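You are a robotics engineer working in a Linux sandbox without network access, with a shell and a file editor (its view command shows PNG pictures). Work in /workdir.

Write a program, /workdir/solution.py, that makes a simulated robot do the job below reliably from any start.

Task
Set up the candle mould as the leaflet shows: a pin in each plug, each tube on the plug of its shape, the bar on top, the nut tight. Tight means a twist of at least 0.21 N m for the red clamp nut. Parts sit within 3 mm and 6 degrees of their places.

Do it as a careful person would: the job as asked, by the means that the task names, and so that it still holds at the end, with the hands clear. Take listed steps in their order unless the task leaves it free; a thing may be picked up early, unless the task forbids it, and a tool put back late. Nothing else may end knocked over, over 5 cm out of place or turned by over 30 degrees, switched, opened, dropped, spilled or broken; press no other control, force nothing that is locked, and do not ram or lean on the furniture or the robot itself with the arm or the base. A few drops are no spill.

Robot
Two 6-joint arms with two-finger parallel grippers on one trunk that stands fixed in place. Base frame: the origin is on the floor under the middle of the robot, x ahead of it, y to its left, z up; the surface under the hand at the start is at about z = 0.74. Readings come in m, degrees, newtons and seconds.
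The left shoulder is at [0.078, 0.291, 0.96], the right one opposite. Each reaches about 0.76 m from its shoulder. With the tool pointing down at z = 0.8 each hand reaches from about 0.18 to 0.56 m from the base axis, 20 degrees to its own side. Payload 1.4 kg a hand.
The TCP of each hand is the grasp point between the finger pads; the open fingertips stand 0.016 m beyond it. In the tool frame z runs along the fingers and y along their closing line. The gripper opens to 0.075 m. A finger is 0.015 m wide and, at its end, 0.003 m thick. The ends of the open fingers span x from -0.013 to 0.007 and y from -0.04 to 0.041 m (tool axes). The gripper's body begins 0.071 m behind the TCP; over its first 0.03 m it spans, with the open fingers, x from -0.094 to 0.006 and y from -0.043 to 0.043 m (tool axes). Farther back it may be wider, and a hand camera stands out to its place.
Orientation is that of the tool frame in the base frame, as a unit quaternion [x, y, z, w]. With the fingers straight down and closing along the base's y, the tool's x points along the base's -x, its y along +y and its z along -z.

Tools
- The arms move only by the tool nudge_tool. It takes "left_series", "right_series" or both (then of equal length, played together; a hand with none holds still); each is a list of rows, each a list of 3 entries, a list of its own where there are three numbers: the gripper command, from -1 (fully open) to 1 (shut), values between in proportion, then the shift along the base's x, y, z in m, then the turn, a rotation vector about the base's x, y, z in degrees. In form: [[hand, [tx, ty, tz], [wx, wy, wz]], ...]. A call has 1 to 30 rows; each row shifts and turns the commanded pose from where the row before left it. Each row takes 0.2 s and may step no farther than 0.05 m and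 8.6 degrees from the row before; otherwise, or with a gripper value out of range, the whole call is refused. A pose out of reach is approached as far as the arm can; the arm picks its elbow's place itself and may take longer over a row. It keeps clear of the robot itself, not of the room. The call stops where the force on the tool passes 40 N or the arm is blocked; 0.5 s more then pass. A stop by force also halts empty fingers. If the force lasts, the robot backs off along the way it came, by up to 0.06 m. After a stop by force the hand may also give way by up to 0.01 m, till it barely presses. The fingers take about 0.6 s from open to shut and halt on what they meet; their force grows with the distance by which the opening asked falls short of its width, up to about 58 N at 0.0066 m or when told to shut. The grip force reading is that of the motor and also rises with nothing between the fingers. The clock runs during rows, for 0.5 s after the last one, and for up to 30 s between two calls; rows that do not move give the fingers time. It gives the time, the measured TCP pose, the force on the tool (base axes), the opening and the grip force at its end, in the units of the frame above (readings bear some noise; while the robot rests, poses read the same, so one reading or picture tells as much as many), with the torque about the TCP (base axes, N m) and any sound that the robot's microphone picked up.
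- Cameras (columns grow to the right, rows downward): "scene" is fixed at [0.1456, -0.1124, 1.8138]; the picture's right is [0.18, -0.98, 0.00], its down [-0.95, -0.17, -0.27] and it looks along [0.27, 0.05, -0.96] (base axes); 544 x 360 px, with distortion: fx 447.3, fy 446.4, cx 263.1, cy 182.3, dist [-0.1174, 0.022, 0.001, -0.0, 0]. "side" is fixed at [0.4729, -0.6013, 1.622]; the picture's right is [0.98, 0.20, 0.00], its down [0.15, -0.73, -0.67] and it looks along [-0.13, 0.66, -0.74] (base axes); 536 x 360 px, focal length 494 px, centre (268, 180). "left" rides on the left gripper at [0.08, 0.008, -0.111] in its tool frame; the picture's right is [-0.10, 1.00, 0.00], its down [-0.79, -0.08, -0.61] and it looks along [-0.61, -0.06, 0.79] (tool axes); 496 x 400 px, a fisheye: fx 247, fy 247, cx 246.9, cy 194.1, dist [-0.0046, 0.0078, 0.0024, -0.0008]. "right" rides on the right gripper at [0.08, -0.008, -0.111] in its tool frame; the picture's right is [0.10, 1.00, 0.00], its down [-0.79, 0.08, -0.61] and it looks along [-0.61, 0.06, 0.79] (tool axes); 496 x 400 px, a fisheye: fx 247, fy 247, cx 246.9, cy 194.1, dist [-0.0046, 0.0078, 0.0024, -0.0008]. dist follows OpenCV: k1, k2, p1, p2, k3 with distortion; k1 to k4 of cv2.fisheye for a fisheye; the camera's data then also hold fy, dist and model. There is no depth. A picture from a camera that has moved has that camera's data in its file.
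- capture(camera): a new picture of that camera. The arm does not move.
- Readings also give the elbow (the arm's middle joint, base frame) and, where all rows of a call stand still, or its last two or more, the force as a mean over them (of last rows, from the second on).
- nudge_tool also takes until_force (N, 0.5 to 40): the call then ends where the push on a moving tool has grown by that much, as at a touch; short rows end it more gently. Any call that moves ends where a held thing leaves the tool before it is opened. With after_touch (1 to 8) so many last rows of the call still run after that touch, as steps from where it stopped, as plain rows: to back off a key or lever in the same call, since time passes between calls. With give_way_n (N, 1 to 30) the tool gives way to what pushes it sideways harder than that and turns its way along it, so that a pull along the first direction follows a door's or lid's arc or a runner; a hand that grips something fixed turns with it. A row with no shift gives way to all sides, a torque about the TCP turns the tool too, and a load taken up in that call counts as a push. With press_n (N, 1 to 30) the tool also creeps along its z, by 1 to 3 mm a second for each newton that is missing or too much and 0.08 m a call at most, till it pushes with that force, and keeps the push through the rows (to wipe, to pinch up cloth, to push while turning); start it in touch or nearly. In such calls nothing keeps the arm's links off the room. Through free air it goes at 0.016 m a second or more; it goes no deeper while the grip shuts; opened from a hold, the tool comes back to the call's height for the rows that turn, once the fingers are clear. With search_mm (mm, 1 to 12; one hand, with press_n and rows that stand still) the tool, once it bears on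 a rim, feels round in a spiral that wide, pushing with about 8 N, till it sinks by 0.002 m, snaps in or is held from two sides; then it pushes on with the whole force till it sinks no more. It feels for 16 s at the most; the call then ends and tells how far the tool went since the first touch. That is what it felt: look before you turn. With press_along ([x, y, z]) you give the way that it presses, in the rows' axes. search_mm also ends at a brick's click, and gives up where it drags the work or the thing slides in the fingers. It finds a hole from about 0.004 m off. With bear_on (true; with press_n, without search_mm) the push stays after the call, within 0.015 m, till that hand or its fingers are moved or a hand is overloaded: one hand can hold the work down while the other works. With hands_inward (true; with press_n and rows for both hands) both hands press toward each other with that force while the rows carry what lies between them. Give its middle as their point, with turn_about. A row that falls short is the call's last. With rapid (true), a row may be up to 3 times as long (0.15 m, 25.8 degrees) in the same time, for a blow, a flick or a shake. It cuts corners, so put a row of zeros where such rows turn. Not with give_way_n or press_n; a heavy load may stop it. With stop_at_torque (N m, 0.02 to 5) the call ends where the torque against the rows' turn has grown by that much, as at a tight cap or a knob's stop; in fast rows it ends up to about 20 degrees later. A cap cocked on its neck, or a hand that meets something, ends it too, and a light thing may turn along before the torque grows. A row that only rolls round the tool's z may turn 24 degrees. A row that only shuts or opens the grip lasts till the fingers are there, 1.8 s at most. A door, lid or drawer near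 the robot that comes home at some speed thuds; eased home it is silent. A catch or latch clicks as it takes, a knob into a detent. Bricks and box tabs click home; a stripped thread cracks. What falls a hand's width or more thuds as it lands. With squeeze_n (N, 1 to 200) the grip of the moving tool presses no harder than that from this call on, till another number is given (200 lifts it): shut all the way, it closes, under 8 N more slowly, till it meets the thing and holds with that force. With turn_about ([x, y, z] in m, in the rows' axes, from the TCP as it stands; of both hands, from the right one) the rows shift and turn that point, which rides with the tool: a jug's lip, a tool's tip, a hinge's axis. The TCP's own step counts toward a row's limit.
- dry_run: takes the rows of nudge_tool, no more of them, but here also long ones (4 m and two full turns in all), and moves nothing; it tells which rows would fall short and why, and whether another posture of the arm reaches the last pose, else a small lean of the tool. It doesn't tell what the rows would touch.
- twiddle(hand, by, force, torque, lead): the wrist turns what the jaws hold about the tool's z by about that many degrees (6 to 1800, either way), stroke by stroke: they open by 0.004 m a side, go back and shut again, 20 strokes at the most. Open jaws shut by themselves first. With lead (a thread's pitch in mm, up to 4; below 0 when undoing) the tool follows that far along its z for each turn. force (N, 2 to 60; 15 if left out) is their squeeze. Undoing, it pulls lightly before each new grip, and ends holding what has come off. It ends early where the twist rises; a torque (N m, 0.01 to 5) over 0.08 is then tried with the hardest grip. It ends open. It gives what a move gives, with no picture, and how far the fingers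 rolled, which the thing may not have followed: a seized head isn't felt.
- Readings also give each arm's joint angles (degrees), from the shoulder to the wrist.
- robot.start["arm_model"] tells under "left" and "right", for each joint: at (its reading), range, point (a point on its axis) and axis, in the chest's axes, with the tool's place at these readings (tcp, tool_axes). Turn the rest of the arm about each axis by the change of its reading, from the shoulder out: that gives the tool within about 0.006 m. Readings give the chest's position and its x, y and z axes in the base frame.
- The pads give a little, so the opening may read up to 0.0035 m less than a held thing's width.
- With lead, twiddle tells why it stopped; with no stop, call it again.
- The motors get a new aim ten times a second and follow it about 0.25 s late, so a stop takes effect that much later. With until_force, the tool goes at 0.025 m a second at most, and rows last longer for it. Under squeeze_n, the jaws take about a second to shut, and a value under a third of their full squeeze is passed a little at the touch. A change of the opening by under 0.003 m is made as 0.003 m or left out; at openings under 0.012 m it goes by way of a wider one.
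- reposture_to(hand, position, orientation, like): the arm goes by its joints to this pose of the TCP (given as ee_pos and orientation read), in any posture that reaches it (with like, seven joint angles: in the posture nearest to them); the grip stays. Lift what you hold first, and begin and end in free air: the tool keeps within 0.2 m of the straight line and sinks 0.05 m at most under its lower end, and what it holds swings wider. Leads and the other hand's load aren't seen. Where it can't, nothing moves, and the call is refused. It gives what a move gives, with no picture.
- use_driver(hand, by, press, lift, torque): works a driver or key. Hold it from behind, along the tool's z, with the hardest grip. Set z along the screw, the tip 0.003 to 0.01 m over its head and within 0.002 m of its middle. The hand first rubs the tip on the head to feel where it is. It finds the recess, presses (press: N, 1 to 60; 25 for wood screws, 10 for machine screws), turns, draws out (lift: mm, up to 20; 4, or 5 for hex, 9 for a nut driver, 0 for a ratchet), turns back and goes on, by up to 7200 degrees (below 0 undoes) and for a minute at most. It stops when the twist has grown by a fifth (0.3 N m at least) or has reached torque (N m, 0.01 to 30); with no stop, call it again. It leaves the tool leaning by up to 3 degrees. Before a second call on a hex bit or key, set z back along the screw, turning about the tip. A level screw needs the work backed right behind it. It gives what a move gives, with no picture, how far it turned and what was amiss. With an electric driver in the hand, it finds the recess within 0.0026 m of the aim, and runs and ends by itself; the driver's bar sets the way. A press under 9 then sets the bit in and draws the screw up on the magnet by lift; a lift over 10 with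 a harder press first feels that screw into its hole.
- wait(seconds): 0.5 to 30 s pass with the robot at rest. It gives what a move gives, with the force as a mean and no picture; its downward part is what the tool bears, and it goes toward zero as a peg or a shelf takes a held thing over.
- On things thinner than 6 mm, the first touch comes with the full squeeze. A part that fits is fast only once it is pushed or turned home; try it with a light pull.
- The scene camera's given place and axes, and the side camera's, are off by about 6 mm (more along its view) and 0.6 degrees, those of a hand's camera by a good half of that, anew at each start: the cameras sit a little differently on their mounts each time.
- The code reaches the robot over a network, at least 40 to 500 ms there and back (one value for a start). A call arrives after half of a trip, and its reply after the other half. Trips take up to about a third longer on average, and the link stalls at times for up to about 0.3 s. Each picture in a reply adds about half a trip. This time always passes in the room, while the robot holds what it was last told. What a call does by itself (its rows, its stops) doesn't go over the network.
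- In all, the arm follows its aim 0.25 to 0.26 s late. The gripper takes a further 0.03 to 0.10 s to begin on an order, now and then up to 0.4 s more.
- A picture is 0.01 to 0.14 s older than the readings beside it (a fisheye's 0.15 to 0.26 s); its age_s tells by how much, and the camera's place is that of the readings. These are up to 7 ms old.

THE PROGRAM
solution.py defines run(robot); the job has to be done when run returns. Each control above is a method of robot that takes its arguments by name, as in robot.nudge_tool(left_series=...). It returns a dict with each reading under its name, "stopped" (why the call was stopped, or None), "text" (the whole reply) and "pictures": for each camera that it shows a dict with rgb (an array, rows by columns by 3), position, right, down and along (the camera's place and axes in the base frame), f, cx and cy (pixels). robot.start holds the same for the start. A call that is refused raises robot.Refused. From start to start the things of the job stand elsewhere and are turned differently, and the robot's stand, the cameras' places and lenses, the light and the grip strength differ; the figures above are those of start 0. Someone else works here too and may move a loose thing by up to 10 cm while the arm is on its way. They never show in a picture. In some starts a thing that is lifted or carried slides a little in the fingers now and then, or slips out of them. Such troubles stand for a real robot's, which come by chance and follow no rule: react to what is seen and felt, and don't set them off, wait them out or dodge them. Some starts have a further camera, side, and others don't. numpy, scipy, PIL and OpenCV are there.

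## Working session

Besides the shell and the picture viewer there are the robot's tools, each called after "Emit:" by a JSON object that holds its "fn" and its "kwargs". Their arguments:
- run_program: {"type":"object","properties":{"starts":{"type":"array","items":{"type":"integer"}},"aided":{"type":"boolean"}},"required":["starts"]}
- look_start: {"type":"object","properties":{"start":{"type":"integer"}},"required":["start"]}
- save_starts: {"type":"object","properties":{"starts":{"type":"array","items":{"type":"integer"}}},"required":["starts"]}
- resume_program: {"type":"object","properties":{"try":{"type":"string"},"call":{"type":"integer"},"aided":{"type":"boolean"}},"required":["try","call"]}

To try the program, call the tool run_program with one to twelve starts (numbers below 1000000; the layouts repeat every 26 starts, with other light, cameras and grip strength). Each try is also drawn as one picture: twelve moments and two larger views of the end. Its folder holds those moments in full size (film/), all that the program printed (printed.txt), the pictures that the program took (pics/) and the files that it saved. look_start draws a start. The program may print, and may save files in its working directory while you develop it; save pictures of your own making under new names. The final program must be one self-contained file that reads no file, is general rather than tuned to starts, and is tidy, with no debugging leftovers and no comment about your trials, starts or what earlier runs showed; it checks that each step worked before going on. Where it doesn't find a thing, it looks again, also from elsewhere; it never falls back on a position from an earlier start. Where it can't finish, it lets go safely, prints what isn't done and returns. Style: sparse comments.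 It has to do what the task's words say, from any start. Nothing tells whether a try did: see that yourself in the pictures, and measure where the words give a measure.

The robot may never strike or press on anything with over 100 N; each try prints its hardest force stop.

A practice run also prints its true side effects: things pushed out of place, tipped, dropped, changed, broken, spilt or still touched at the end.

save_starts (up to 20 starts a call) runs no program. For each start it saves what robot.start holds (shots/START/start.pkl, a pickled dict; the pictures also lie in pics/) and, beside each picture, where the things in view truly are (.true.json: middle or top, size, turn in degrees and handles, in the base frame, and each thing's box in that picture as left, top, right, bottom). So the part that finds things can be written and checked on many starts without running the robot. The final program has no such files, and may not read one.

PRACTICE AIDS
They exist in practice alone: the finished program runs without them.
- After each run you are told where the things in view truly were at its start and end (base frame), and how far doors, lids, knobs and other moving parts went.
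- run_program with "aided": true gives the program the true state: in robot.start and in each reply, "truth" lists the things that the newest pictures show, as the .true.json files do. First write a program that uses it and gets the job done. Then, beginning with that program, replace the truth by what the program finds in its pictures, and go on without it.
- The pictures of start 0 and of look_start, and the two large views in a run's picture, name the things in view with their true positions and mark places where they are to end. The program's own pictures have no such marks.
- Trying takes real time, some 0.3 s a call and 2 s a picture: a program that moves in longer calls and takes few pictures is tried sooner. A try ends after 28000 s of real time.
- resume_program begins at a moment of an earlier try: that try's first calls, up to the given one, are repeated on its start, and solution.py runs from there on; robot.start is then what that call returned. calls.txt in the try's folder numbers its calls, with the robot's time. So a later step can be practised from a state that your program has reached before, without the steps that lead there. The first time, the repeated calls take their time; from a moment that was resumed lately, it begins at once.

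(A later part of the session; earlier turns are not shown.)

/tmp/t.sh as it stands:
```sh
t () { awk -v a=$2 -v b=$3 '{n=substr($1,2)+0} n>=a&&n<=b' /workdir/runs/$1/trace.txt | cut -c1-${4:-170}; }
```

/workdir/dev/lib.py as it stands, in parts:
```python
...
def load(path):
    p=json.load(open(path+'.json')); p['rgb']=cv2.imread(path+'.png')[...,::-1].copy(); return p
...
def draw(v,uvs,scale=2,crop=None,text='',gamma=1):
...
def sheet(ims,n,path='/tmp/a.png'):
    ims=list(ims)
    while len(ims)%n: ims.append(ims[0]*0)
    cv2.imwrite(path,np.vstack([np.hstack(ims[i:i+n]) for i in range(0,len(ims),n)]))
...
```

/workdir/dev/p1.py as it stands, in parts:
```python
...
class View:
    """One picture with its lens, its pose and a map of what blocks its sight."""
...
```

Emit:
{"fn": "run_program", "kwargs": {"starts": [30,39,45,43,46,47,48,49,50,51,29,36], "aided": true}}

```text
start 30: the program ran to its end; ended at 1416 s after 629 calls; force stops 0; side effects: none; picture: runs/033_start30/film.png
truly, at the start (base frame, m): wick pin middle [0.376, -0.024, 0.793], turned -145.0 degrees; wick pin middle [0.397, -0.053, 0.793], turned -145.0 degrees; wick pin middle [0.418, -0.083, 0.793], turned -145.0 degrees; wick pin middle [0.438, -0.112, 0.793], turned -145.0 degrees; round mould tube middle [0.398, 0.075, 0.775], turned 152.0 degrees; square mould tube middle [0.769, 0.143, 0.775], turned 98.0 degrees; oval mould tube middle [0.537, -0.127, 0.775], turned -49.0 degrees; hexagonal mould tube middle [0.742, 0.239, 0.775], turned 11.0 degrees; wick bar middle [0.567, 0.135, 0.745], turned -131.0 degrees; red clamp nut middle [0.596, -0.069, 0.747], turned -112.0 degrees; teal ring tile middle [0.272, -0.185, 0.754], turned -131.0 degrees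; green ring tile middle [0.219, -0.133, 0.754], turned -143.0 degrees; violet ring tile middle [0.324, -0.238, 0.754], turned -135.0 degrees; yellow ring tile middle [0.209, -0.247, 0.754], turned -143.0 degrees; wick pin block middle [0.408, -0.066, 0.753], turned -145.0 degrees; orange ring tile middle [0.157, -0.195, 0.754], turned -127.0 degrees
truly, at the end (base frame, m): wick pin middle [0.654, 0.117, 0.805], turned -123.0 degrees; wick pin middle [0.614, 0.078, 0.805], turned -122.0 degrees; wick pin middle [0.551, 0.014, 0.805], turned -117.0 degrees; wick pin middle [0.512, -0.026, 0.805], turned -135.0 degrees; round mould tube middle [0.654, 0.116, 0.795], turned 91.0 degrees; square mould tube middle [0.614, 0.076, 0.795], turned 45.0 degrees; oval mould tube middle [0.552, 0.015, 0.795], turned 43.0 degrees; hexagonal mould tube middle [0.512, -0.025, 0.795], turned 45.0 degrees; wick bar middle [0.583, 0.046, 0.835], turned -135.0 degrees; red clamp nut middle [0.583, 0.046, 0.847], turned -85.0 degrees; leaflet middle [0.22, -0.644, 0.873], turned -135.0 degrees; amber ring tile middle [0.252, -0.414, 0.754], turned -135.0 degrees; vermilion ring tile middle [0.2, -0.362, 0.754], turned -139.0 degrees; blue ring tile middle [0.314, -0.352, 0.754], turned -139.0 degrees; lime ring tile middle [0.262, -0.3, 0.754], turned -135.0 degrees; magenta ring tile middle [0.147, -0.31, 0.754], turned -143.0 degrees
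[59 145s] ! staged 
[74 181s] ! moved square mould tube [0.769, 0.143, 0.775] -> [0.778, 0.143, 0.775] 98.0 70.0 tilt 1
[83 202s] ! moved square mould tube [0.55, 0.224, 0.777] -> [0.549, 0.224, 0.775] 92.0 92.0 tilt 0
[85 206s] ! staged 
[155 343s] ! staged 
[385 851s] ! trouble the bar does not sit right
[629 1415s] DONE pin 0.5/0/1 pin 0.9/0/1 pin 1.3/0/1 pin 1.3/0/1 squ 1.1/0/0 ova 0.3/178/0 rou 0.8/0/0 hex 0.5/0/0 bar 0.2/0/0 nut 0.3/0/0

start 39: the program ran to its end; ended at 1040 s after 455 calls; force stops 0; side effects: none; picture: runs/033_start39/film.png
truly, at the start (base frame, m): wick pin middle [0.481, -0.136, 0.793], turned -98.0 degrees; wick pin middle [0.517, -0.142, 0.793], turned -98.0 degrees; wick pin middle [0.552, -0.147, 0.793], turned -98.0 degrees; wick pin middle [0.588, -0.152, 0.793], turned -98.0 degrees; round mould tube middle [0.431, 0.35, 0.775], turned 91.0 degrees; square mould tube middle [0.399, 0.214, 0.775], turned -75.0 degrees; oval mould tube middle [0.595, 0.332, 0.775], turned -15.0 degrees; hexagonal mould tube middle [0.517, 0.375, 0.775], turned -112.0 degrees; wick bar middle [0.414, -0.05, 0.745], turned -96.0 degrees; red clamp nut middle [0.441, 0.115, 0.747], turned 88.0 degrees; indigo ring tile middle [0.399, -0.465, 0.754], turned -82.0 degrees; orange ring tile middle [0.399, -0.377, 0.754], turned -82.0 degrees; green ring tile middle [0.399, -0.289, 0.754], turned -98.0 degrees; magenta ring tile middle [0.473, -0.465, 0.754], turned -98.0 degrees; yellow ring tile middle [0.473, -0.377, 0.754], turned -98.0 degrees; teal ring tile middle [0.473, -0.289, 0.754], turned -86.0 degrees
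truly, at the end (base frame, m): wick pin middle [0.528, -0.005, 0.805], turned -79.0 degrees; wick pin middle [0.529, 0.05, 0.805], turned -80.0 degrees; wick pin middle [0.53, 0.138, 0.805], turned -82.0 degrees; wick pin middle [0.531, 0.195, 0.805], turned -97.0 degrees; round mould tube middle [0.53, 0.195, 0.795], turned -14.0 degrees; square mould tube middle [0.53, 0.139, 0.795], turned 180.0 degrees; oval mould tube middle [0.53, 0.051, 0.795], turned -92.0 degrees; hexagonal mould tube middle [0.53, -0.005, 0.795], turned 150.0 degrees; wick bar middle [0.53, 0.095, 0.835], turned -91.0 degrees; red clamp nut middle [0.53, 0.095, 0.847], turned 68.0 degrees; indigo ring tile middle [0.399, -0.465, 0.754], turned -82.0 degrees; orange ring tile middle [0.399, -0.377, 0.754], turned -82.0 degrees; magenta ring tile middle [0.473, -0.465, 0.754], turned -98.0 degrees; green ring tile middle [0.399, -0.289, 0.754], turned -98.0 degrees; yellow ring tile middle [0.473, -0.377, 0.754], turned -98.0 degrees; teal ring tile middle [0.473, -0.289, 0.754], turned -86.0 degrees
[455 1040s] DONE pin 2.0/0/2 pin 1.4/0/2 pin 1.0/0/2 pin 1.0/0/2 squ 0.2/0/0 ova 0.2/178/0 rou 0.2/0/0 hex 0.2/0/0 bar 0.2/179/0 nut 0.3/0/0

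start 45: the program ran to its end; ended at 1044 s after 477 calls; force stops 0; side effects: none; picture: runs/033_start45/film.png
truly, at the start (base frame, m): wick pin middle [0.409, -0.115, 0.793], turned -158.0 degrees; wick pin middle [0.423, -0.149, 0.793], turned -158.0 degrees; wick pin middle [0.437, -0.182, 0.793], turned -158.0 degrees; wick pin middle [0.45, -0.215, 0.793], turned -158.0 degrees; round mould tube middle [0.513, 0.113, 0.775], turned 27.0 degrees; square mould tube middle [0.748, 0.107, 0.775], turned -52.0 degrees; oval mould tube middle [0.593, 0.211, 0.775], turned -98.0 degrees; hexagonal mould tube middle [0.715, 0.194, 0.775], turned -124.0 degrees; wick bar middle [0.52, 0.033, 0.745], turned -131.0 degrees; red clamp nut middle [0.333, -0.198, 0.747], turned 169.0 degrees; amber ring tile middle [0.252, -0.485, 0.754], turned -135.0 degrees; blue ring tile middle [0.314, -0.423, 0.754], turned -139.0 degrees; vermilion ring tile middle [0.2, -0.433, 0.754], turned -139.0 degrees; lime ring tile middle [0.262, -0.371, 0.754], turned -135.0 degrees; magenta ring tile middle [0.147, -0.38, 0.754], turned -143.0 degrees; red ring tile middle [0.376, -0.361, 0.754], turned -131.0 degrees
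truly, at the end (base frame, m): wick pin middle [0.654, 0.047, 0.805], turned -154.0 degrees; wick pin middle [0.615, 0.007, 0.805], turned -134.0 degrees; wick pin middle [0.552, -0.055, 0.805], turned -120.0 degrees; wick pin middle [0.513, -0.095, 0.805], turned -135.0 degrees; round mould tube middle [0.654, 0.046, 0.795], turned -17.0 degrees; square mould tube middle [0.614, 0.006, 0.795], turned -135.0 degrees; oval mould tube middle [0.552, -0.056, 0.795], turned -135.0 degrees; hexagonal mould tube middle [0.513, -0.096, 0.795], turned -135.0 degrees; wick bar middle [0.584, -0.024, 0.835], turned -135.0 degrees; red clamp nut middle [0.583, -0.025, 0.847], turned -113.0 degrees; amber ring tile middle [0.252, -0.485, 0.754], turned -135.0 degrees; leaflet middle [0.22, -0.715, 0.873], turned -135.0 degrees; vermilion ring tile middle [0.2, -0.433, 0.754], turned -139.0 degrees; blue ring tile middle [0.314, -0.423, 0.754], turned -139.0 degrees; lime ring tile middle [0.262, -0.371, 0.754], turned -135.0 degrees; magenta ring tile middle [0.147, -0.38, 0.754], turned -143.0 degrees
[56 140s] ! staged 
[477 1043s] DONE pin 1.3/0/2 pin 1.3/0/1 pin 1.1/0/1 pin 1.0/0/2 squ 0.3/0/0 ova 0.3/0/0 rou 0.5/0/0 hex 0.8/0/0 bar 1.4/0/0 nut 0.3/0/0

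start 43: the program ran to its end; ended at 1039 s after 431 calls; force stops 0; side effects: none; picture: runs/033_start43/film.png
truly, at the start (base frame, m): wick pin middle [0.391, -0.179, 0.793], turned -95.0 degrees; wick pin middle [0.427, -0.183, 0.793], turned -95.0 degrees; wick pin middle [0.463, -0.186, 0.793], turned -95.0 degrees; wick pin middle [0.499, -0.189, 0.793], turned -95.0 degrees; round mould tube middle [0.385, 0.315, 0.775], turned -61.0 degrees; square mould tube middle [0.357, 0.232, 0.775], turned 173.0 degrees; oval mould tube middle [0.569, 0.171, 0.775], turned 51.0 degrees; hexagonal mould tube middle [0.504, 0.285, 0.775], turned 120.0 degrees; wick bar middle [0.371, 0.065, 0.745], turned 76.0 degrees; red clamp nut middle [0.567, 0.05, 0.747], turned 164.0 degrees; orange ring tile middle [0.349, -0.427, 0.754], turned -82.0 degrees; indigo ring tile middle [0.349, -0.515, 0.754], turned -82.0 degrees; green ring tile middle [0.349, -0.339, 0.754], turned -98.0 degrees; yellow ring tile middle [0.423, -0.427, 0.754], turned -98.0 degrees; magenta ring tile middle [0.423, -0.515, 0.754], turned -98.0 degrees; teal ring tile middle [0.423, -0.339, 0.754], turned -86.0 degrees
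truly, at the end (base frame, m): wick pin middle [0.48, 0.0, 0.805], turned -62.0 degrees; wick pin middle [0.48, 0.088, 0.805], turned -75.0 degrees; wick pin middle [0.48, 0.145, 0.805], turned -77.0 degrees; round mould tube middle [0.48, 0.145, 0.795], turned -151.0 degrees; square mould tube middle [0.48, 0.089, 0.795], turned 90.0 degrees; oval mould tube middle [0.48, 0.001, 0.795], turned 91.0 degrees; hexagonal mould tube middle [0.48, -0.055, 0.795], turned 89.0 degrees; wick bar middle [0.48, 0.044, 0.835], turned 90.0 degrees; red clamp nut middle [0.48, 0.045, 0.847], turned -168.0 degrees; indigo ring tile middle [0.349, -0.515, 0.754], turned -82.0 degrees; orange ring tile middle [0.349, -0.427, 0.754], turned -82.0 degrees; green ring tile middle [0.349, -0.339, 0.754], turned -98.0 degrees; magenta ring tile middle [0.423, -0.515, 0.754], turned -98.0 degrees; yellow ring tile middle [0.423, -0.427, 0.754], turned -98.0 degrees; teal ring tile middle [0.423, -0.339, 0.754], turned -86.0 degrees; vermilion ring tile middle [0.497, -0.515, 0.754], turned -94.0 degrees
[431 1038s] DONE pin 55.0/0/1 pin 1.0/0/1 pin 1.0/0/2 pin 0.2/0/0 squ 0.2/0/0 ova 0.2/1/0 rou 0.2/0/0 hex 0.2/59/0 bar 1.0/0/0 nut 0.3/0/0

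start 46: the program ran to its end; ended at 1162 s after 480 calls; force stops 0; side effects: none; picture: runs/033_start46/film.png
truly, at the start (base frame, m): wick pin middle [0.407, -0.247, 0.793], turned -92.0 degrees; wick pin middle [0.443, -0.248, 0.793], turned -92.0 degrees; wick pin middle [0.479, -0.249, 0.793], turned -92.0 degrees; wick pin middle [0.515, -0.25, 0.793], turned -92.0 degrees; round mould tube middle [0.574, 0.228, 0.775], turned -86.0 degrees; square mould tube middle [0.498, 0.186, 0.775], turned -43.0 degrees; oval mould tube middle [0.618, 0.024, 0.775], turned 121.0 degrees; hexagonal mould tube middle [0.385, 0.214, 0.775], turned -94.0 degrees; wick bar middle [0.406, -0.061, 0.745], turned -66.0 degrees; red clamp nut middle [0.615, -0.069, 0.747], turned 13.0 degrees; wick pin block middle [0.46, -0.247, 0.753], turned -92.0 degrees; green ring tile middle [0.399, -0.389, 0.754], turned -98.0 degrees; teal ring tile middle [0.473, -0.389, 0.754], turned -86.0 degrees; candle mould base middle [0.53, -0.005, 0.796], turned -90.0 degrees; violet ring tile middle [0.547, -0.389, 0.754], turned -90.0 degrees; orange ring tile middle [0.399, -0.477, 0.754], turned -82.0 degrees
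truly, at the end (base frame, m): wick pin middle [0.53, 0.095, 0.805], turned -45.0 degrees; wick pin middle [0.53, 0.038, 0.805], turned -73.0 degrees; wick pin middle [0.531, -0.106, 0.805], turned -79.0 degrees; round mould tube middle [0.53, 0.095, 0.795], turned -144.0 degrees; square mould tube middle [0.53, 0.039, 0.795], turned -90.0 degrees; oval mould tube middle [0.53, -0.049, 0.795], turned 91.0 degrees; hexagonal mould tube middle [0.53, -0.105, 0.795], turned -90.0 degrees; wick bar middle [0.531, -0.005, 0.835], turned 90.0 degrees; red clamp nut middle [0.53, -0.005, 0.847], turned 29.0 degrees; orange ring tile middle [0.399, -0.477, 0.754], turned -82.0 degrees; indigo ring tile middle [0.399, -0.565, 0.754], turned -82.0 degrees; green ring tile middle [0.399, -0.389, 0.754], turned -98.0 degrees; yellow ring tile middle [0.473, -0.477, 0.754], turned -98.0 degrees; magenta ring tile middle [0.473, -0.565, 0.754], turned -98.0 degrees; teal ring tile middle [0.473, -0.389, 0.754], turned -86.0 degrees; lime ring tile middle [0.547, -0.477, 0.754], turned -90.0 degrees
[56 152s] ! staged 
[207 497s] ! moved round mould tube [0.574, 0.228, 0.775] -> [0.491, 0.259, 0.775] -86.0 -84.0 tilt 0
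[208 497s] ! trouble the round tube is not where it was
[213 509s] ! found round tube [487.6 248.9 775.1] lean 0
[480 1161s] DONE pin 0.2/0/0 pin 1.0/0/1 pin 1.4/0/2 pin 1.4/0/2 squ 0.2/0/0 ova 0.2/1/0 rou 0.2/0/0 hex 0.2/0/0 bar 1.0/0/0 nut 0.3/0/0

start 47: the program ran to its end; ended at 1119 s after 491 calls; force stops 0; side effects: none; picture: runs/033_start47/film.png
truly, at the start (base frame, m): wick pin middle [0.465, -0.245, 0.793], turned -78.0 degrees; round mould tube middle [0.405, 0.239, 0.775], turned 59.0 degrees; square mould tube middle [0.328, 0.236, 0.775], turned 41.0 degrees; oval mould tube middle [0.564, 0.063, 0.775], turned -173.0 degrees; hexagonal mould tube middle [0.537, 0.236, 0.775], turned 119.0 degrees; wick bar middle [0.371, 0.041, 0.745], turned -86.0 degrees; red clamp nut middle [0.328, -0.158, 0.747], turned -25.0 degrees; orange ring tile middle [0.349, -0.477, 0.754], turned -82.0 degrees; green ring tile middle [0.349, -0.389, 0.754], turned -98.0 degrees; indigo ring tile middle [0.349, -0.565, 0.754], turned -82.0 degrees; yellow ring tile middle [0.423, -0.477, 0.754], turned -98.0 degrees; teal ring tile middle [0.423, -0.389, 0.754], turned -86.0 degrees; magenta ring tile middle [0.423, -0.565, 0.754], turned -98.0 degrees; lime ring tile middle [0.497, -0.477, 0.754], turned -90.0 degrees; violet ring tile middle [0.497, -0.389, 0.754], turned -90.0 degrees; vermilion ring tile middle [0.497, -0.565, 0.754], turned -94.0 degrees
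truly, at the end (base frame, m): wick pin middle [0.481, -0.105, 0.805], turned -60.0 degrees; wick pin middle [0.481, -0.048, 0.805], turned -78.0 degrees; wick pin middle [0.481, 0.039, 0.805], turned -74.0 degrees; wick pin middle [0.48, 0.096, 0.805], turned -73.0 degrees; round mould tube middle [0.48, 0.095, 0.795], turned -20.0 degrees; square mould tube middle [0.48, 0.039, 0.795], turned 0.0 degrees; oval mould tube middle [0.48, -0.049, 0.795], turned -91.0 degrees; hexagonal mould tube middle [0.48, -0.105, 0.795], turned 90.0 degrees; wick bar middle [0.481, -0.004, 0.835], turned -90.0 degrees; red clamp nut middle [0.48, -0.005, 0.847], turned -15.0 degrees; orange ring tile middle [0.349, -0.477, 0.754], turned -82.0 degrees; indigo ring tile middle [0.349, -0.565, 0.754], turned -82.0 degrees; green ring tile middle [0.349, -0.389, 0.754], turned -98.0 degrees; yellow ring tile middle [0.423, -0.477, 0.754], turned -98.0 degrees; magenta ring tile middle [0.423, -0.565, 0.754], turned -98.0 degrees; teal ring tile middle [0.423, -0.389, 0.754], turned -86.0 degrees
[491 1118s] DONE pin 1.0/0/2 pin 1.4/0/2 pin 1.0/0/2 pin 1.0/0/2 squ 0.2/0/0 ova 0.2/179/0 rou 0.2/0/0 hex 0.2/0/0 bar 1.4/0/0 nut 0.3/0/0

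start 48: the program ran to its end; ended at 1485 s after 691 calls; force stops 0; side effects: none; picture: runs/033_start48/film.png
truly, at the start (base frame, m): wick pin middle [0.46, -0.153, 0.793], turned -89.0 degrees; wick pin middle [0.496, -0.152, 0.793], turned -89.0 degrees; wick pin middle [0.532, -0.152, 0.793], turned -89.0 degrees; wick pin middle [0.568, -0.151, 0.793], turned -89.0 degrees; round mould tube middle [0.551, 0.289, 0.775], turned -77.0 degrees; square mould tube middle [0.401, 0.234, 0.775], turned 32.0 degrees; oval mould tube middle [0.564, 0.105, 0.775], turned -171.0 degrees; hexagonal mould tube middle [0.319, 0.269, 0.775], turned 178.0 degrees; wick bar middle [0.365, -0.031, 0.745], turned 112.0 degrees; red clamp nut middle [0.513, -0.222, 0.747], turned 11.0 degrees; orange ring tile middle [0.349, -0.427, 0.754], turned -82.0 degrees; indigo ring tile middle [0.349, -0.515, 0.754], turned -82.0 degrees; green ring tile middle [0.349, -0.339, 0.754], turned -98.0 degrees; yellow ring tile middle [0.423, -0.427, 0.754], turned -98.0 degrees; magenta ring tile middle [0.423, -0.515, 0.754], turned -98.0 degrees; teal ring tile middle [0.423, -0.339, 0.754], turned -86.0 degrees
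truly, at the end (base frame, m): wick pin middle [0.481, 0.0, 0.805], turned -63.0 degrees; wick pin middle [0.48, 0.088, 0.805], turned -74.0 degrees; wick pin middle [0.481, 0.144, 0.805], turned -77.0 degrees; round mould tube middle [0.48, 0.145, 0.795], turned -164.0 degrees; square mould tube middle [0.48, 0.089, 0.795], turned -90.0 degrees; oval mould tube middle [0.48, 0.001, 0.795], turned 90.0 degrees; hexagonal mould tube middle [0.48, -0.055, 0.795], turned 150.0 degrees; wick bar middle [0.481, 0.044, 0.835], turned 90.0 degrees; red clamp nut middle [0.48, 0.045, 0.847], turned 53.0 degrees; indigo ring tile middle [0.349, -0.515, 0.754], turned -82.0 degrees; orange ring tile middle [0.349, -0.427, 0.754], turned -82.0 degrees; green ring tile middle [0.349, -0.339, 0.754], turned -98.0 degrees; magenta ring tile middle [0.423, -0.515, 0.754], turned -98.0 degrees; yellow ring tile middle [0.423, -0.427, 0.754], turned -98.0 degrees; teal ring tile middle [0.423, -0.339, 0.754], turned -86.0 degrees; vermilion ring tile middle [0.497, -0.515, 0.754], turned -94.0 degrees
[261 521s] ! slip [('wick bar', [0.36, -0.031, 0.745], 0)] hand [381.  -33.6 786.7]
[261 521s] ! trouble the bar slipped out of the fingers
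[267 535s] ! found bar [380.2 -34.4 745.1] lean 2
[278 558s] ! slip [('wick bar', [0.381, -0.021, 0.745], 180)] hand [376.6 -32.4 785.6]
[278 558s] ! trouble the bar slipped out of the fingers
[284 572s] ! found bar [401.7 -21.7 762.7] lean 3
[691 1485s] DONE pin 1.0/0/1 pin 1.4/0/1 pin 1.0/0/2 pin 1.4/0/2 squ 0.2/0/0 ova 0.2/0/0 rou 0.2/0/0 hex 0.2/0/0 bar 1.4/0/180 nut 0.3/0/0

start 49: the program ran to its end; ended at 1057 s after 484 calls; force stops 0; side effects: none; picture: runs/033_start49/film.png
truly, at the start (base frame, m): wick pin middle [0.403, -0.189, 0.793], turned -100.0 degrees; wick pin middle [0.438, -0.196, 0.793], turned -100.0 degrees; wick pin middle [0.474, -0.202, 0.793], turned -100.0 degrees; wick pin middle [0.509, -0.208, 0.793], turned -100.0 degrees; round mould tube middle [0.517, 0.182, 0.775], turned -53.0 degrees; square mould tube middle [0.377, 0.271, 0.775], turned 122.0 degrees; oval mould tube middle [0.617, -0.026, 0.775], turned -5.0 degrees; hexagonal mould tube middle [0.486, 0.265, 0.775], turned 21.0 degrees; wick bar middle [0.397, 0.058, 0.745], turned -76.0 degrees; red clamp nut middle [0.463, -0.298, 0.747], turned 33.0 degrees; orange ring tile middle [0.399, -0.477, 0.754], turned -82.0 degrees; green ring tile middle [0.399, -0.389, 0.754], turned -98.0 degrees; indigo ring tile middle [0.399, -0.565, 0.754], turned -82.0 degrees; yellow ring tile middle [0.473, -0.477, 0.754], turned -98.0 degrees; candle mould base middle [0.53, -0.005, 0.796], turned -90.0 degrees; teal ring tile middle [0.473, -0.389, 0.754], turned -86.0 degrees
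truly, at the end (base frame, m): wick pin middle [0.531, 0.094, 0.805], turned -50.0 degrees; wick pin middle [0.531, 0.038, 0.805], turned -72.0 degrees; wick pin middle [0.53, -0.049, 0.805], turned -80.0 degrees; round mould tube middle [0.53, 0.095, 0.795], turned -84.0 degrees; square mould tube middle [0.53, 0.039, 0.795], turned 0.0 degrees; oval mould tube middle [0.53, -0.049, 0.795], turned 88.0 degrees; hexagonal mould tube middle [0.53, -0.105, 0.795], turned -30.0 degrees; wick bar middle [0.53, -0.005, 0.835], turned -90.0 degrees; red clamp nut middle [0.53, -0.005, 0.847], turned 66.0 degrees; orange ring tile middle [0.399, -0.477, 0.754], turned -82.0 degrees; indigo ring tile middle [0.399, -0.565, 0.754], turned -82.0 degrees; green ring tile middle [0.399, -0.389, 0.754], turned -98.0 degrees; yellow ring tile middle [0.473, -0.477, 0.754], turned -98.0 degrees; magenta ring tile middle [0.473, -0.565, 0.754], turned -98.0 degrees; teal ring tile middle [0.473, -0.389, 0.754], turned -86.0 degrees
[259 531s] ! slip [('wick bar', [0.411, 0.038, 0.745], 0)] hand [398.5  62.  803.9]
[259 531s] ! trouble the left arm was stopped on its way
[265 541s] ! found bar [414.2  44.1 745.1] lean 0
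[484 1057s] DONE pin 1.4/0/1 pin 1.4/0/1 pin 0.2/0/0 pin 1.0/0/1 squ 0.2/0/0 ova 0.2/178/0 rou 0.2/0/0 hex 0.2/0/0 bar 0.2/0/0 nut 0.3/0/0

start 50: the program ran to its end; ended at 1002 s after 447 calls; force stops 0; side effects: none; picture: runs/033_start50/film.png
truly, at the start (base frame, m): wick pin middle [0.458, -0.128, 0.793], turned -88.0 degrees; wick pin middle [0.494, -0.127, 0.793], turned -88.0 degrees; wick pin middle [0.53, -0.126, 0.793], turned -88.0 degrees; wick pin middle [0.566, -0.124, 0.793], turned -88.0 degrees; round mould tube middle [0.511, 0.287, 0.775], turned 73.0 degrees; square mould tube middle [0.437, 0.356, 0.775], turned -103.0 degrees; oval mould tube middle [0.577, 0.36, 0.775], turned 101.0 degrees; hexagonal mould tube middle [0.426, 0.26, 0.775], turned 20.0 degrees; wick bar middle [0.407, 0.048, 0.745], turned 84.0 degrees; red clamp nut middle [0.391, -0.192, 0.747], turned 51.0 degrees; indigo ring tile middle [0.399, -0.465, 0.754], turned -82.0 degrees; orange ring tile middle [0.399, -0.377, 0.754], turned -82.0 degrees; green ring tile middle [0.399, -0.289, 0.754], turned -98.0 degrees; magenta ring tile middle [0.473, -0.465, 0.754], turned -98.0 degrees; yellow ring tile middle [0.473, -0.377, 0.754], turned -98.0 degrees; teal ring tile middle [0.473, -0.289, 0.754], turned -86.0 degrees
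truly, at the end (base frame, m): wick pin middle [0.529, -0.004, 0.805], turned -61.0 degrees; wick pin middle [0.529, 0.052, 0.805], turned -62.0 degrees; wick pin middle [0.53, 0.139, 0.805], turned -85.0 degrees; wick pin middle [0.529, 0.195, 0.805], turned -90.0 degrees; round mould tube middle [0.53, 0.195, 0.795], turned -3.0 degrees; square mould tube middle [0.53, 0.139, 0.795], turned 180.0 degrees; oval mould tube middle [0.53, 0.051, 0.795], turned 90.0 degrees; hexagonal mould tube middle [0.53, -0.005, 0.795], turned 30.0 degrees; wick bar middle [0.53, 0.095, 0.835], turned -90.0 degrees; red clamp nut middle [0.53, 0.095, 0.847], turned 82.0 degrees; indigo ring tile middle [0.399, -0.465, 0.754], turned -82.0 degrees; orange ring tile middle [0.399, -0.377, 0.754], turned -82.0 degrees; magenta ring tile middle [0.473, -0.465, 0.754], turned -98.0 degrees; green ring tile middle [0.399, -0.289, 0.754], turned -98.0 degrees; yellow ring tile middle [0.473, -0.377, 0.754], turned -98.0 degrees
[447 1002s] DONE pin 1.4/0/1 pin 1.4/0/1 pin 0.2/0/1 pin 1.0/0/1 squ 0.2/0/0 ova 0.2/0/0 rou 0.2/0/0 hex 0.2/0/0 bar 0.2/0/0 nut 0.3/0/0

start 51: the program ran to its end; ended at 936 s after 447 calls; force stops 0; side effects: none; picture: runs/033_start51/film.png
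truly, at the start (base frame, m): wick pin middle [0.374, -0.23, 0.793], turned -104.0 degrees; wick pin middle [0.409, -0.238, 0.793], turned -104.0 degrees; wick pin middle [0.443, -0.247, 0.793], turned -104.0 degrees; wick pin middle [0.478, -0.256, 0.793], turned -104.0 degrees; round mould tube middle [0.315, 0.281, 0.775], turned -137.0 degrees; square mould tube middle [0.684, 0.276, 0.775], turned -84.0 degrees; oval mould tube middle [0.457, 0.192, 0.775], turned 100.0 degrees; hexagonal mould tube middle [0.533, 0.257, 0.775], turned 67.0 degrees; wick bar middle [0.354, 0.013, 0.745], turned -83.0 degrees; red clamp nut middle [0.384, -0.161, 0.747], turned -126.0 degrees; wick pin block middle [0.426, -0.241, 0.753], turned -104.0 degrees; candle mould base middle [0.48, -0.005, 0.796], turned -90.0 degrees; green ring tile middle [0.349, -0.389, 0.754], turned -98.0 degrees; teal ring tile middle [0.423, -0.389, 0.754], turned -86.0 degrees; leaflet middle [0.68, -0.055, 0.873], turned -88.0 degrees; violet ring tile middle [0.497, -0.389, 0.754], turned -90.0 degrees
truly, at the end (base frame, m): wick pin middle [0.481, -0.106, 0.805], turned -60.0 degrees; wick pin middle [0.481, -0.05, 0.805], turned -74.0 degrees; wick pin middle [0.48, 0.038, 0.805], turned -75.0 degrees; wick pin middle [0.48, 0.094, 0.805], turned -72.0 degrees; round mould tube middle [0.48, 0.095, 0.795], turned 149.0 degrees; square mould tube middle [0.48, 0.039, 0.795], turned -180.0 degrees; oval mould tube middle [0.48, -0.049, 0.795], turned 91.0 degrees; hexagonal mould tube middle [0.48, -0.105, 0.795], turned 29.0 degrees; wick bar middle [0.481, -0.005, 0.835], turned -90.0 degrees; red clamp nut middle [0.48, -0.005, 0.847], turned -113.0 degrees; orange ring tile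 middle [0.349, -0.477, 0.754], turned -82.0 degrees; indigo ring tile middle [0.349, -0.565, 0.754], turned -82.0 degrees; green ring tile middle [0.349, -0.389, 0.754], turned -98.0 degrees; yellow ring tile middle [0.423, -0.477, 0.754], turned -98.0 degrees; magenta ring tile middle [0.423, -0.565, 0.754], turned -98.0 degrees; teal ring tile middle [0.423, -0.389, 0.754], turned -86.0 degrees
[272 545s] ! moved wick bar [0.481, -0.006, 0.839] -> [0.481, -0.006, 0.835] -90.0 -90.0 tilt 0
[447 936s] DONE pin 1.4/0/2 pin 1.4/0/2 pin 1.0/0/2 pin 1.0/0/1 squ 0.2/0/0 ova 0.2/1/0 rou 0.2/0/0 hex 0.2/59/0 bar 1.0/0/0 nut 0.3/0/0

start 29: the program ran to its end; ended at 1083 s after 470 calls; force stops 0; side effects: none; picture: runs/033_start29/film.png
truly, at the start (base frame, m): wick pin middle [0.44, -0.191, 0.793], turned -96.0 degrees; wick pin middle [0.476, -0.195, 0.793], turned -96.0 degrees; wick pin middle [0.512, -0.198, 0.793], turned -96.0 degrees; round mould tube middle [0.472, 0.197, 0.775], turned -5.0 degrees; square mould tube middle [0.542, 0.207, 0.775], turned -42.0 degrees; oval mould tube middle [0.619, 0.004, 0.775], turned 122.0 degrees; hexagonal mould tube middle [0.384, 0.259, 0.775], turned -27.0 degrees; wick bar middle [0.374, -0.087, 0.745], turned -98.0 degrees; red clamp nut middle [0.477, -0.28, 0.747], turned -178.0 degrees; orange ring tile middle [0.399, -0.477, 0.754], turned -82.0 degrees; indigo ring tile middle [0.399, -0.565, 0.754], turned -82.0 degrees; green ring tile middle [0.399, -0.389, 0.754], turned -98.0 degrees; candle mould base middle [0.53, -0.005, 0.796], turned -90.0 degrees; yellow ring tile middle [0.473, -0.477, 0.754], turned -98.0 degrees; magenta ring tile middle [0.473, -0.565, 0.754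], turned -98.0 degrees; teal ring tile middle [0.473, -0.389, 0.754], turned -86.0 degrees
truly, at the end (base frame, m): wick pin middle [0.53, -0.105, 0.805], turned -90.0 degrees; wick pin middle [0.53, -0.048, 0.805], turned -76.0 degrees; wick pin middle [0.529, 0.039, 0.805], turned -88.0 degrees; wick pin middle [0.529, 0.095, 0.805], turned -76.0 degrees; round mould tube middle [0.53, 0.095, 0.795], turned -79.0 degrees; square mould tube middle [0.53, 0.039, 0.795], turned -90.0 degrees; oval mould tube middle [0.53, -0.049, 0.795], turned 90.0 degrees; hexagonal mould tube middle [0.53, -0.105, 0.795], turned -29.0 degrees; wick bar middle [0.53, -0.005, 0.835], turned 90.0 degrees; red clamp nut middle [0.53, -0.005, 0.847], turned -142.0 degrees; orange ring tile middle [0.399, -0.477, 0.754], turned -82.0 degrees; indigo ring tile middle [0.399, -0.565, 0.754], turned -82.0 degrees; green ring tile middle [0.399, -0.389, 0.754], turned -98.0 degrees; yellow ring tile middle [0.473, -0.477, 0.754], turned -98.0 degrees; magenta ring tile middle [0.473, -0.565, 0.754], turned -98.0 degrees; teal ring tile middle [0.473, -0.389, 0.754], turned -86.0 degrees
[145 314s] ! moved square mould tube [0.542, 0.207, 0.775] -> [0.603, 0.167, 0.775] -42.0 -37.0 tilt 0
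[470 1082s] DONE pin 0.2/0/1 pin 1.0/0/2 pin 1.0/0/1 pin 1.0/0/1 squ 0.2/0/0 ova 0.2/0/0 rou 0.2/0/0 hex 0.2/1/0 bar 0.2/0/0 nut 0.3/0/0

start 36: the program ran to its end; ended at 1146 s after 499 calls; force stops 0; side effects: none; picture: runs/033_start36/film.png
truly, at the start (base frame, m): wick pin middle [0.393, -0.204, 0.793], turned -86.0 degrees; wick pin middle [0.429, -0.202, 0.793], turned -86.0 degrees; wick pin middle [0.465, -0.199, 0.793], turned -86.0 degrees; wick pin middle [0.5, -0.196, 0.793], turned -86.0 degrees; round mould tube middle [0.464, 0.187, 0.775], turned 4.0 degrees; square mould tube middle [0.542, 0.257, 0.775], turned 46.0 degrees; oval mould tube middle [0.609, 0.227, 0.775], turned 6.0 degrees; hexagonal mould tube middle [0.393, 0.26, 0.775], turned 113.0 degrees; wick bar middle [0.424, -0.008, 0.745], turned -104.0 degrees; red clamp nut middle [0.615, 0.01, 0.747], turned -66.0 degrees; orange ring tile middle [0.399, -0.477, 0.754], turned -82.0 degrees; green ring tile middle [0.399, -0.389, 0.754], turned -98.0 degrees; indigo ring tile middle [0.399, -0.565, 0.754], turned -82.0 degrees; yellow ring tile middle [0.473, -0.477, 0.754], turned -98.0 degrees; teal ring tile middle [0.473, -0.389, 0.754], turned -86.0 degrees; magenta ring tile middle [0.473, -0.565, 0.754], turned -98.0 degrees
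truly, at the end (base frame, m): wick pin middle [0.529, 0.094, 0.805], turned -27.0 degrees; wick pin middle [0.529, 0.038, 0.805], turned -62.0 degrees; wick pin middle [0.531, -0.106, 0.805], turned -90.0 degrees; round mould tube middle [0.53, 0.095, 0.795], turned -56.0 degrees; square mould tube middle [0.53, 0.039, 0.795], turned 0.0 degrees; oval mould tube middle [0.53, -0.049, 0.795], turned 90.0 degrees; hexagonal mould tube middle [0.53, -0.105, 0.795], turned 90.0 degrees; wick bar middle [0.53, -0.006, 0.835], turned -90.0 degrees; red clamp nut middle [0.53, -0.005, 0.847], turned -81.0 degrees; orange ring tile middle [0.399, -0.477, 0.754], turned -82.0 degrees; indigo ring tile middle [0.399, -0.565, 0.754], turned -82.0 degrees; green ring tile middle [0.399, -0.389, 0.754], turned -98.0 degrees; yellow ring tile middle [0.473, -0.477, 0.754], turned -98.0 degrees; magenta ring tile middle [0.473, -0.565, 0.754], turned -98.0 degrees; teal ring tile middle [0.473, -0.389, 0.754], turned -86.0 degrees
[64 154s] ! staged 
[79 191s] ! moved oval mould tube [0.609, 0.227, 0.775] -> [0.608, 0.231, 0.776] 6.0 21.0 tilt 3
[90 216s] ! staged 
[227 500s] ! moved oval mould tube [0.379, 0.156, 0.775] -> [0.41, 0.156, 0.775] 60.0 61.0 tilt 0
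[499 1146s] DONE pin 1.4/0/2 pin 1.4/0/2 pin 1.4/0/2 pin 1.4/0/2 squ 0.2/0/0 ova 0.2/0/0 rou 0.2/0/0 hex 0.2/0/0 bar 1.0/0/0 nut 0.3/0/0
```

```bash
cd /workdir/dev; cat > endv.py <<'E'
"""endv.py RUN...: last hand view of each run, brightened"""
from show import *
ims=[]
for run in sys.argv[1:]:
    d=sorted(glob.glob(f'/workdir/runs/{run}*'),key=len)[0]; log,_=pickle.load(open(d+'/log.pkl','rb'))
    p=dict(list([r for n,k,r in log if n=='capture' and k['camera']!='scene'][-1]['pictures'].values())[0]); p['rgb']=cv2.imdecode(p['rgb'],1)
    ims.append(draw(View(p),[],1.3,(247,175,496,250),run,.75))
sheet(ims,3)
E
python3 endv.py 033_start43 033_start46 033_start48 033_start49 033_start36 028_start27; . /tmp/t.sh; t 033_start30 340 520 150 | grep -E "check|push|turn|!|left \[|grasp|STOP|SOUND|fit bar" | sed -E 's/ F \[.*true/ true/; s/array//; s/ +/ /g' | cut -c1-135 | head -70
```

```text
[340 732s] travel left [ 1. -0.5 1.4 0.3 -0.2 -0.1]
[344 744s] fit bar q 0.74 sup 73 [ 0.6 2.5 0.4 0.1 -0.1 -0.4]
[346 747s] fit bar q 0.61 sup 72 [-0.9 0. 1. 0.1 -0.2 0.1]
[347 750s] grasp bar cost 6.4 right tilt 45 pinch [ 0. 0. 10.] 
[350 754s] fit bar q 0.56 sup 66 [ 0.2 -0.1 0.6 0.2 -0.2 -0.1]
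[354 760s] fit bar q 0.52 sup 49 [-0.6 -0.5 -0.8 -0.1 0.1 -0.1]
[354 760s] check [ 38.3 80.8 -39.7 -0.1 -0.6 -0.3] gap 17.1 hold [1.4 0. 0. 0. 0.2 0. ] err [0.1 3. 1.1] (0.0, 0)
[356 764s] fit bar q 0.53 sup 50 [-1.1 -1. -0.7 -0.2 0.4 0.1]
[356 764s] check [ 4.4 19.2 47.4 0. -0.5 0.6] gap 17.1 hold [ 1.8 0. -0.6 -0.1 0.4 0. ] err [-0.5 0.1 0.2] (0.0, 0)
[359 770s] fit bar q 0.50 sup 47 [-0.7 -0.8 -0.8 -0.2 0.2 -0. ]
[359 770s] fit bar q 0.50 sup 47 [-0.7 -0.8 -0.8 -0.3 0.2 -0. ]
[359 770s] check [ 2.8 21.6 31.6 -0.4 -0.4 -0. ] gap 17.1 hold [ 1.6 -0.1 -0.2 0. 0.3 -0. ] err [ 0.6 -0.3 0.4] (0.0, 0)
[363 780s] push to 13.0 [ 1.5 -0.9 19.6 -0.1 -0.7 -0.2] true (([ 0.7, -0.7, 20.2]), 0.0, 0) [-1. 3.]/3 | [ 0. -3.]/2 | [-0. 
[364 786s] turn at 19.6 [-0.1 0.7 19.7 -0.1 -0.1 0.2] true (([-0.7, -0.7, 20.2]), 0.0, 0) [-1. 3.]/4 | [2. 1.]/2 | 
[365 793s] turn at 19.7 [-0.2 -0.5 18.7 -0.6 0. -0.3] true (([-0.7, 0.7, 20.2]), -1.0, 1) [-2. 1.]/3 | [ 3. -0.
[366 800s] turn at 18.7 [ 0. 0.7 18.4 -0.1 0.1 -0. ] true (([-0.7, -0.7, 18.2]), 0.0, 2) [-1. 3.]/3 | [ 2. -1.]/2 
[369 804s] fit bar q 0.48 sup 45 [-1.2 -1.1 -0.7 -1.5 1.5 -0.1]
[369 804s] fit bar q 0.48 sup 46 [-1.2 -1.1 -0.7 -1.5 1.5 -0.1]
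[369 804s] check [-0. 22.4 32.3 -0.1 1.7 0.6] gap 17.1 hold [ 1.7 0.1 -0.4 0.1 2.1 0. ] err [-0.6 0.5 0.1] (0.0, 2)
[372 812s] push to 13.0 [ 0.9 -0. 19.9 0. -0.4 -0.2] true (([ 0.7, -0.7, 20.2]), -1.0, 0) [-1. 3.]/3 | [ 3. -3.]/3 | [-2. 
[373 818s] turn at 19.9 [ 0.9 3.2 21.6 0.3 -0.2 0.4] true (([ 1.4, 2.8, 22.2]), 0.0, 1) [-1. 0.]/1 | [ 2. -4.]/3 
[376 823s] fit bar q 0.54 sup 52 [-1.2 -1.1 -0.6 -1.1 1.2 -0.1]
[376 823s] check [-0.5 22.4 30.3 0. -0.5 0.1] gap 17.1 hold [ 1.7 0. -0.6 0.1 1.6 0.1] err [-0.5 -0.2 0.1] (0.0, 1)
[378 829s] push to 13.0 [ 0.8 0.4 20.3 -0. -0.7 -0.1] true (([ 0.7, -0.7, 20.2]), -1.0, 1) [ 1. -1.]/1 | [ 2. -4.]/3 | [-3
[379 836s] turn at 20.3 [ 0.5 1.9 19.4 0.1 0.1 0.3] true (([ 0.7, -0.7, 19.2]), 0.0, 1) [ 2. -3.]/2 | [ 0. -3.]/2 
[380 842s] turn at 19.4 [-1.8 -0.4 6.8 -0.3 0.9 -0.7] true (([-0.7, -0.7, 7.2]), -2.0, 1) [-1. 3.]/3 | [-1. 1
[381 845s] push to -5.0 [ 0.5 -0.3 1.2 -0.1 -0.2 -0.4] true (([ 0.7, -0.7, 1.2]), -1.0, 1) [-1. 3.]/3 | [2. 1.]/2 | [-0. -3
[385 851s] fit bar q 0.71 sup 69 [ 0.8 -1.5 -0. 0.1 0.1 -3.2]
[385 851s] ! trouble the bar does not sit right
[390 859s] fit bar q 0.74 sup 73 [ 0.1 0.5 0.2 0.1 -0. -0.1]
[392 861s] fit bar q 0.62 sup 72 [ 0.1 0.2 -0.1 -0. -0.1 0. ]
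[392 861s] grasp bar cost 5.5 right tilt 45 pinch [ 0. 0. 10.] 
[397 869s] fit bar q 0.51 sup 61 [ 0.1 0.1 -0. -0. -0.1 -0. ]
[401 876s] fit bar q 0.49 sup 47 [-0.1 -0.1 -0.2 0. -0.1 -0.1]
[401 876s] fit bar q 0.49 sup 47 [-0.1 -0.1 -0.2 0. -0.1 -0.1]
[401 876s] check [-0.5 -0.8 45.8 0.1 0.1 -3.1] gap 17.1 hold [ 1. -0. 0.9 0.1 -0.1 0. ] err [ 0.2 -0.1 0.6] (-3.0, 0)
[403 878s] fit bar q 0.50 sup 47 [-0. -0.1 -0.2 -0. -0.1 -0.1]
[403 878s] fit bar q 0.49 sup 47 [-0. -0.1 -0.2 -0. -0.1 -0.1]
[403 878s] check [ 0.4 22.8 44.9 -0.1 -0.4 0.5] gap 17.1 hold [ 1. -0. 1. 0.1 -0.1 0. ] err [-0.3 -0.5 0.7] (0.0, 0)
[406 884s] fit bar q 0.50 sup 48 [ 0. -0. -0.2 0. -0.1 -0.1]
[406 884s] check [ 0.2 22.3 31.8 -0. -0.5 0.1] gap 17.1 hold [ 1. -0. 1.1 0.1 -0.1 0.1] err [-0.6 0.4 0.6] (0.0, 0)
[408 889s] push to 13.0 [ 4.4 -0.4 22.6 -0.3 -1.5 -0.1] true (([ 4.9, -2.1, 22.2]), -1.0, 1) [2. 3.]/3 | [2. 1.]/2 | [-0. -3.
[409 896s] turn at 22.6 [-13.8 9.8 0.9 1.5 4. 1. ] true (([-12. , 12. , 0.2]), 1.0, 1) [ 1. -4.]/3 | [ 
[412 901s] fit bar q 0.67 sup 63 [ 0.1 0. 0.2 2.7 -3. -0.1]
[412 901s] check [-1.5 22.2 32.4 0.1 -4.1 -0.2] gap 17.1 hold [ 1.2 -0. 0.4 0.1 -4.1 -0. ] err [-2.6 0.3 2.2] (-1.0, 4)
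[417 912s] push to 13.0 [-1.6 1. 20.1 0.1 -0.3 -0.1] true (([ 0.7, -0.7, 20.2]), -1.0, 0) [ 1. -4.]/3 | [ 2. -1.]/1 | [-0. 
[418 919s] turn at 20.1 [-3.4 1.8 3.7 0.3 1.1 0.4] true (([-0.7, -0.7, 2.2]), 0.0, 1) [-1. -3.]/1 | [-1. -1.]/2
[419 921s] push to -5.0 [-1.6 0.2 1.4 0.1 0. 0.2] true (([ 0.7, -0.7, 0.2]), 0.0, 0) [ 1. -1.]/2 | [ 0. -3.]/2 | [-2. -
[423 927s] fit bar q 0.77 sup 76 [ 0.4 0.2 -0. 0. -0. -0.2]
[423 927s] left [ 0.4 -0.1 -0. -0. -0.1 -0.2] (([ 0.7, -0.7, 0.2]), 0.0, 0)
[428 945s] travel left [ 0.1 0.5 -0.3 0.1 0.2 0.1]
[431 947s] grasp nut cost 6.3 left tilt 45 pinch [ 0. 0. 11.] 
[438 959s] check [-18.5 136.3 -50.8 -1.2 -0.8 -29.7] gap 28.8 hold [ 0.8 0.2 -0.9 -0.1 -0.2 0.1] err [-1.6 0.7 -1.5] (52.0, 0)
[439 964s] travel left [ 0.7 -0. -0.1 -0.2 -0.2 0. ]
[440 964s] check [ 0.5 -1.9 39.6 0.2 0.3 0. ] gap 28.8 hold [ 0.8 0.2 -0.8 -0. -0. 0. ] err [-0.9 0.9 0.9] (82.0, 1)
[442 967s] check [ 0.4 -0.4 21.8 0.1 0.1 0. ] gap 28.8 hold [ 0.8 0.3 -0.8 -0. -0. 0. ] err [-1. 1. 1.1] (82.0, 1)
[447 979s] push to 3.0 [ 2. -5.6 13.1 -1.7 -0.7 0.2] F [2.0, -1.8, 3.9]
[449 981s] check [-0.7 -0.8 23.1 0.1 0.2 -0.3] gap 28.8 hold [ 0.7 0.2 -0.7 -0. 0.1 0.1] err [-0.7 0.6 0.4] (82.0, 1)
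[451 986s] push to 3.0 [-0.3 0.2 8.7 -0.7 -0.2 0. ] F [-0.3, 0.0, 3.2]
[452 990s] turn at 8.7 [ -0.9 -0.6 6.7 0.2 -0.1 -89.9] F [-6.4, 0.7, 1.6] Tz 0.12
[453 992s] turn at 6.7 [ -0.6 -1.5 8.9 0. -0.4 -90. ] F [-1.5, -1.2, -4.7] Tz 0.07
[454 994s] turn at 8.9 [ -1. -0.9 7.7 0.1 -0.1 -90.1] F [-7.4, 1.0, -0.7] Tz 0.09
[458 1000s] left [-0. -0.1 6.8 0.1 0.1 -0.2] (([ 0. , -0. , 7.7]), -8.0, 0)
[460 1008s] travel left [ 0.1 -0.5 -1.8 0. 0.4 -0.3]
[465 1015s] grasp nut cost 4.7 left tilt 45 pinch [ 0. 0. 13.] 
[468 1023s] turn at 7.2 [ -3.5 -2.1 2.4 0.1 -0.4 -90.3] F [-7.1, -0.3, -1.7] Tz 0.05
[470 1029s] turn at 6.9 [ 0.5 0.6 5.4 0.4 -0. -0.2] F [-5.1, 4.9, 0.0] Tz -0.08
[472 1035s] turn at 6.9 [ -3.3 -2.2 4.7 -0.1 -0.4 -90.3] F [-8.4, 0.7, -1.0] Tz 0.06
[474 1041s] turn at 6.6 [ 0.3 1.6 4.7 0.2 -0.1 -0. ] F [-5.1, 4.6, -0.2] Tz -0.05
[478 1050s] turn at 6.6 [ -3. -1.2 4.8 0.1 -0.3 -89.9] F [-8.1, 0.1, -0.7] Tz 0.08
```

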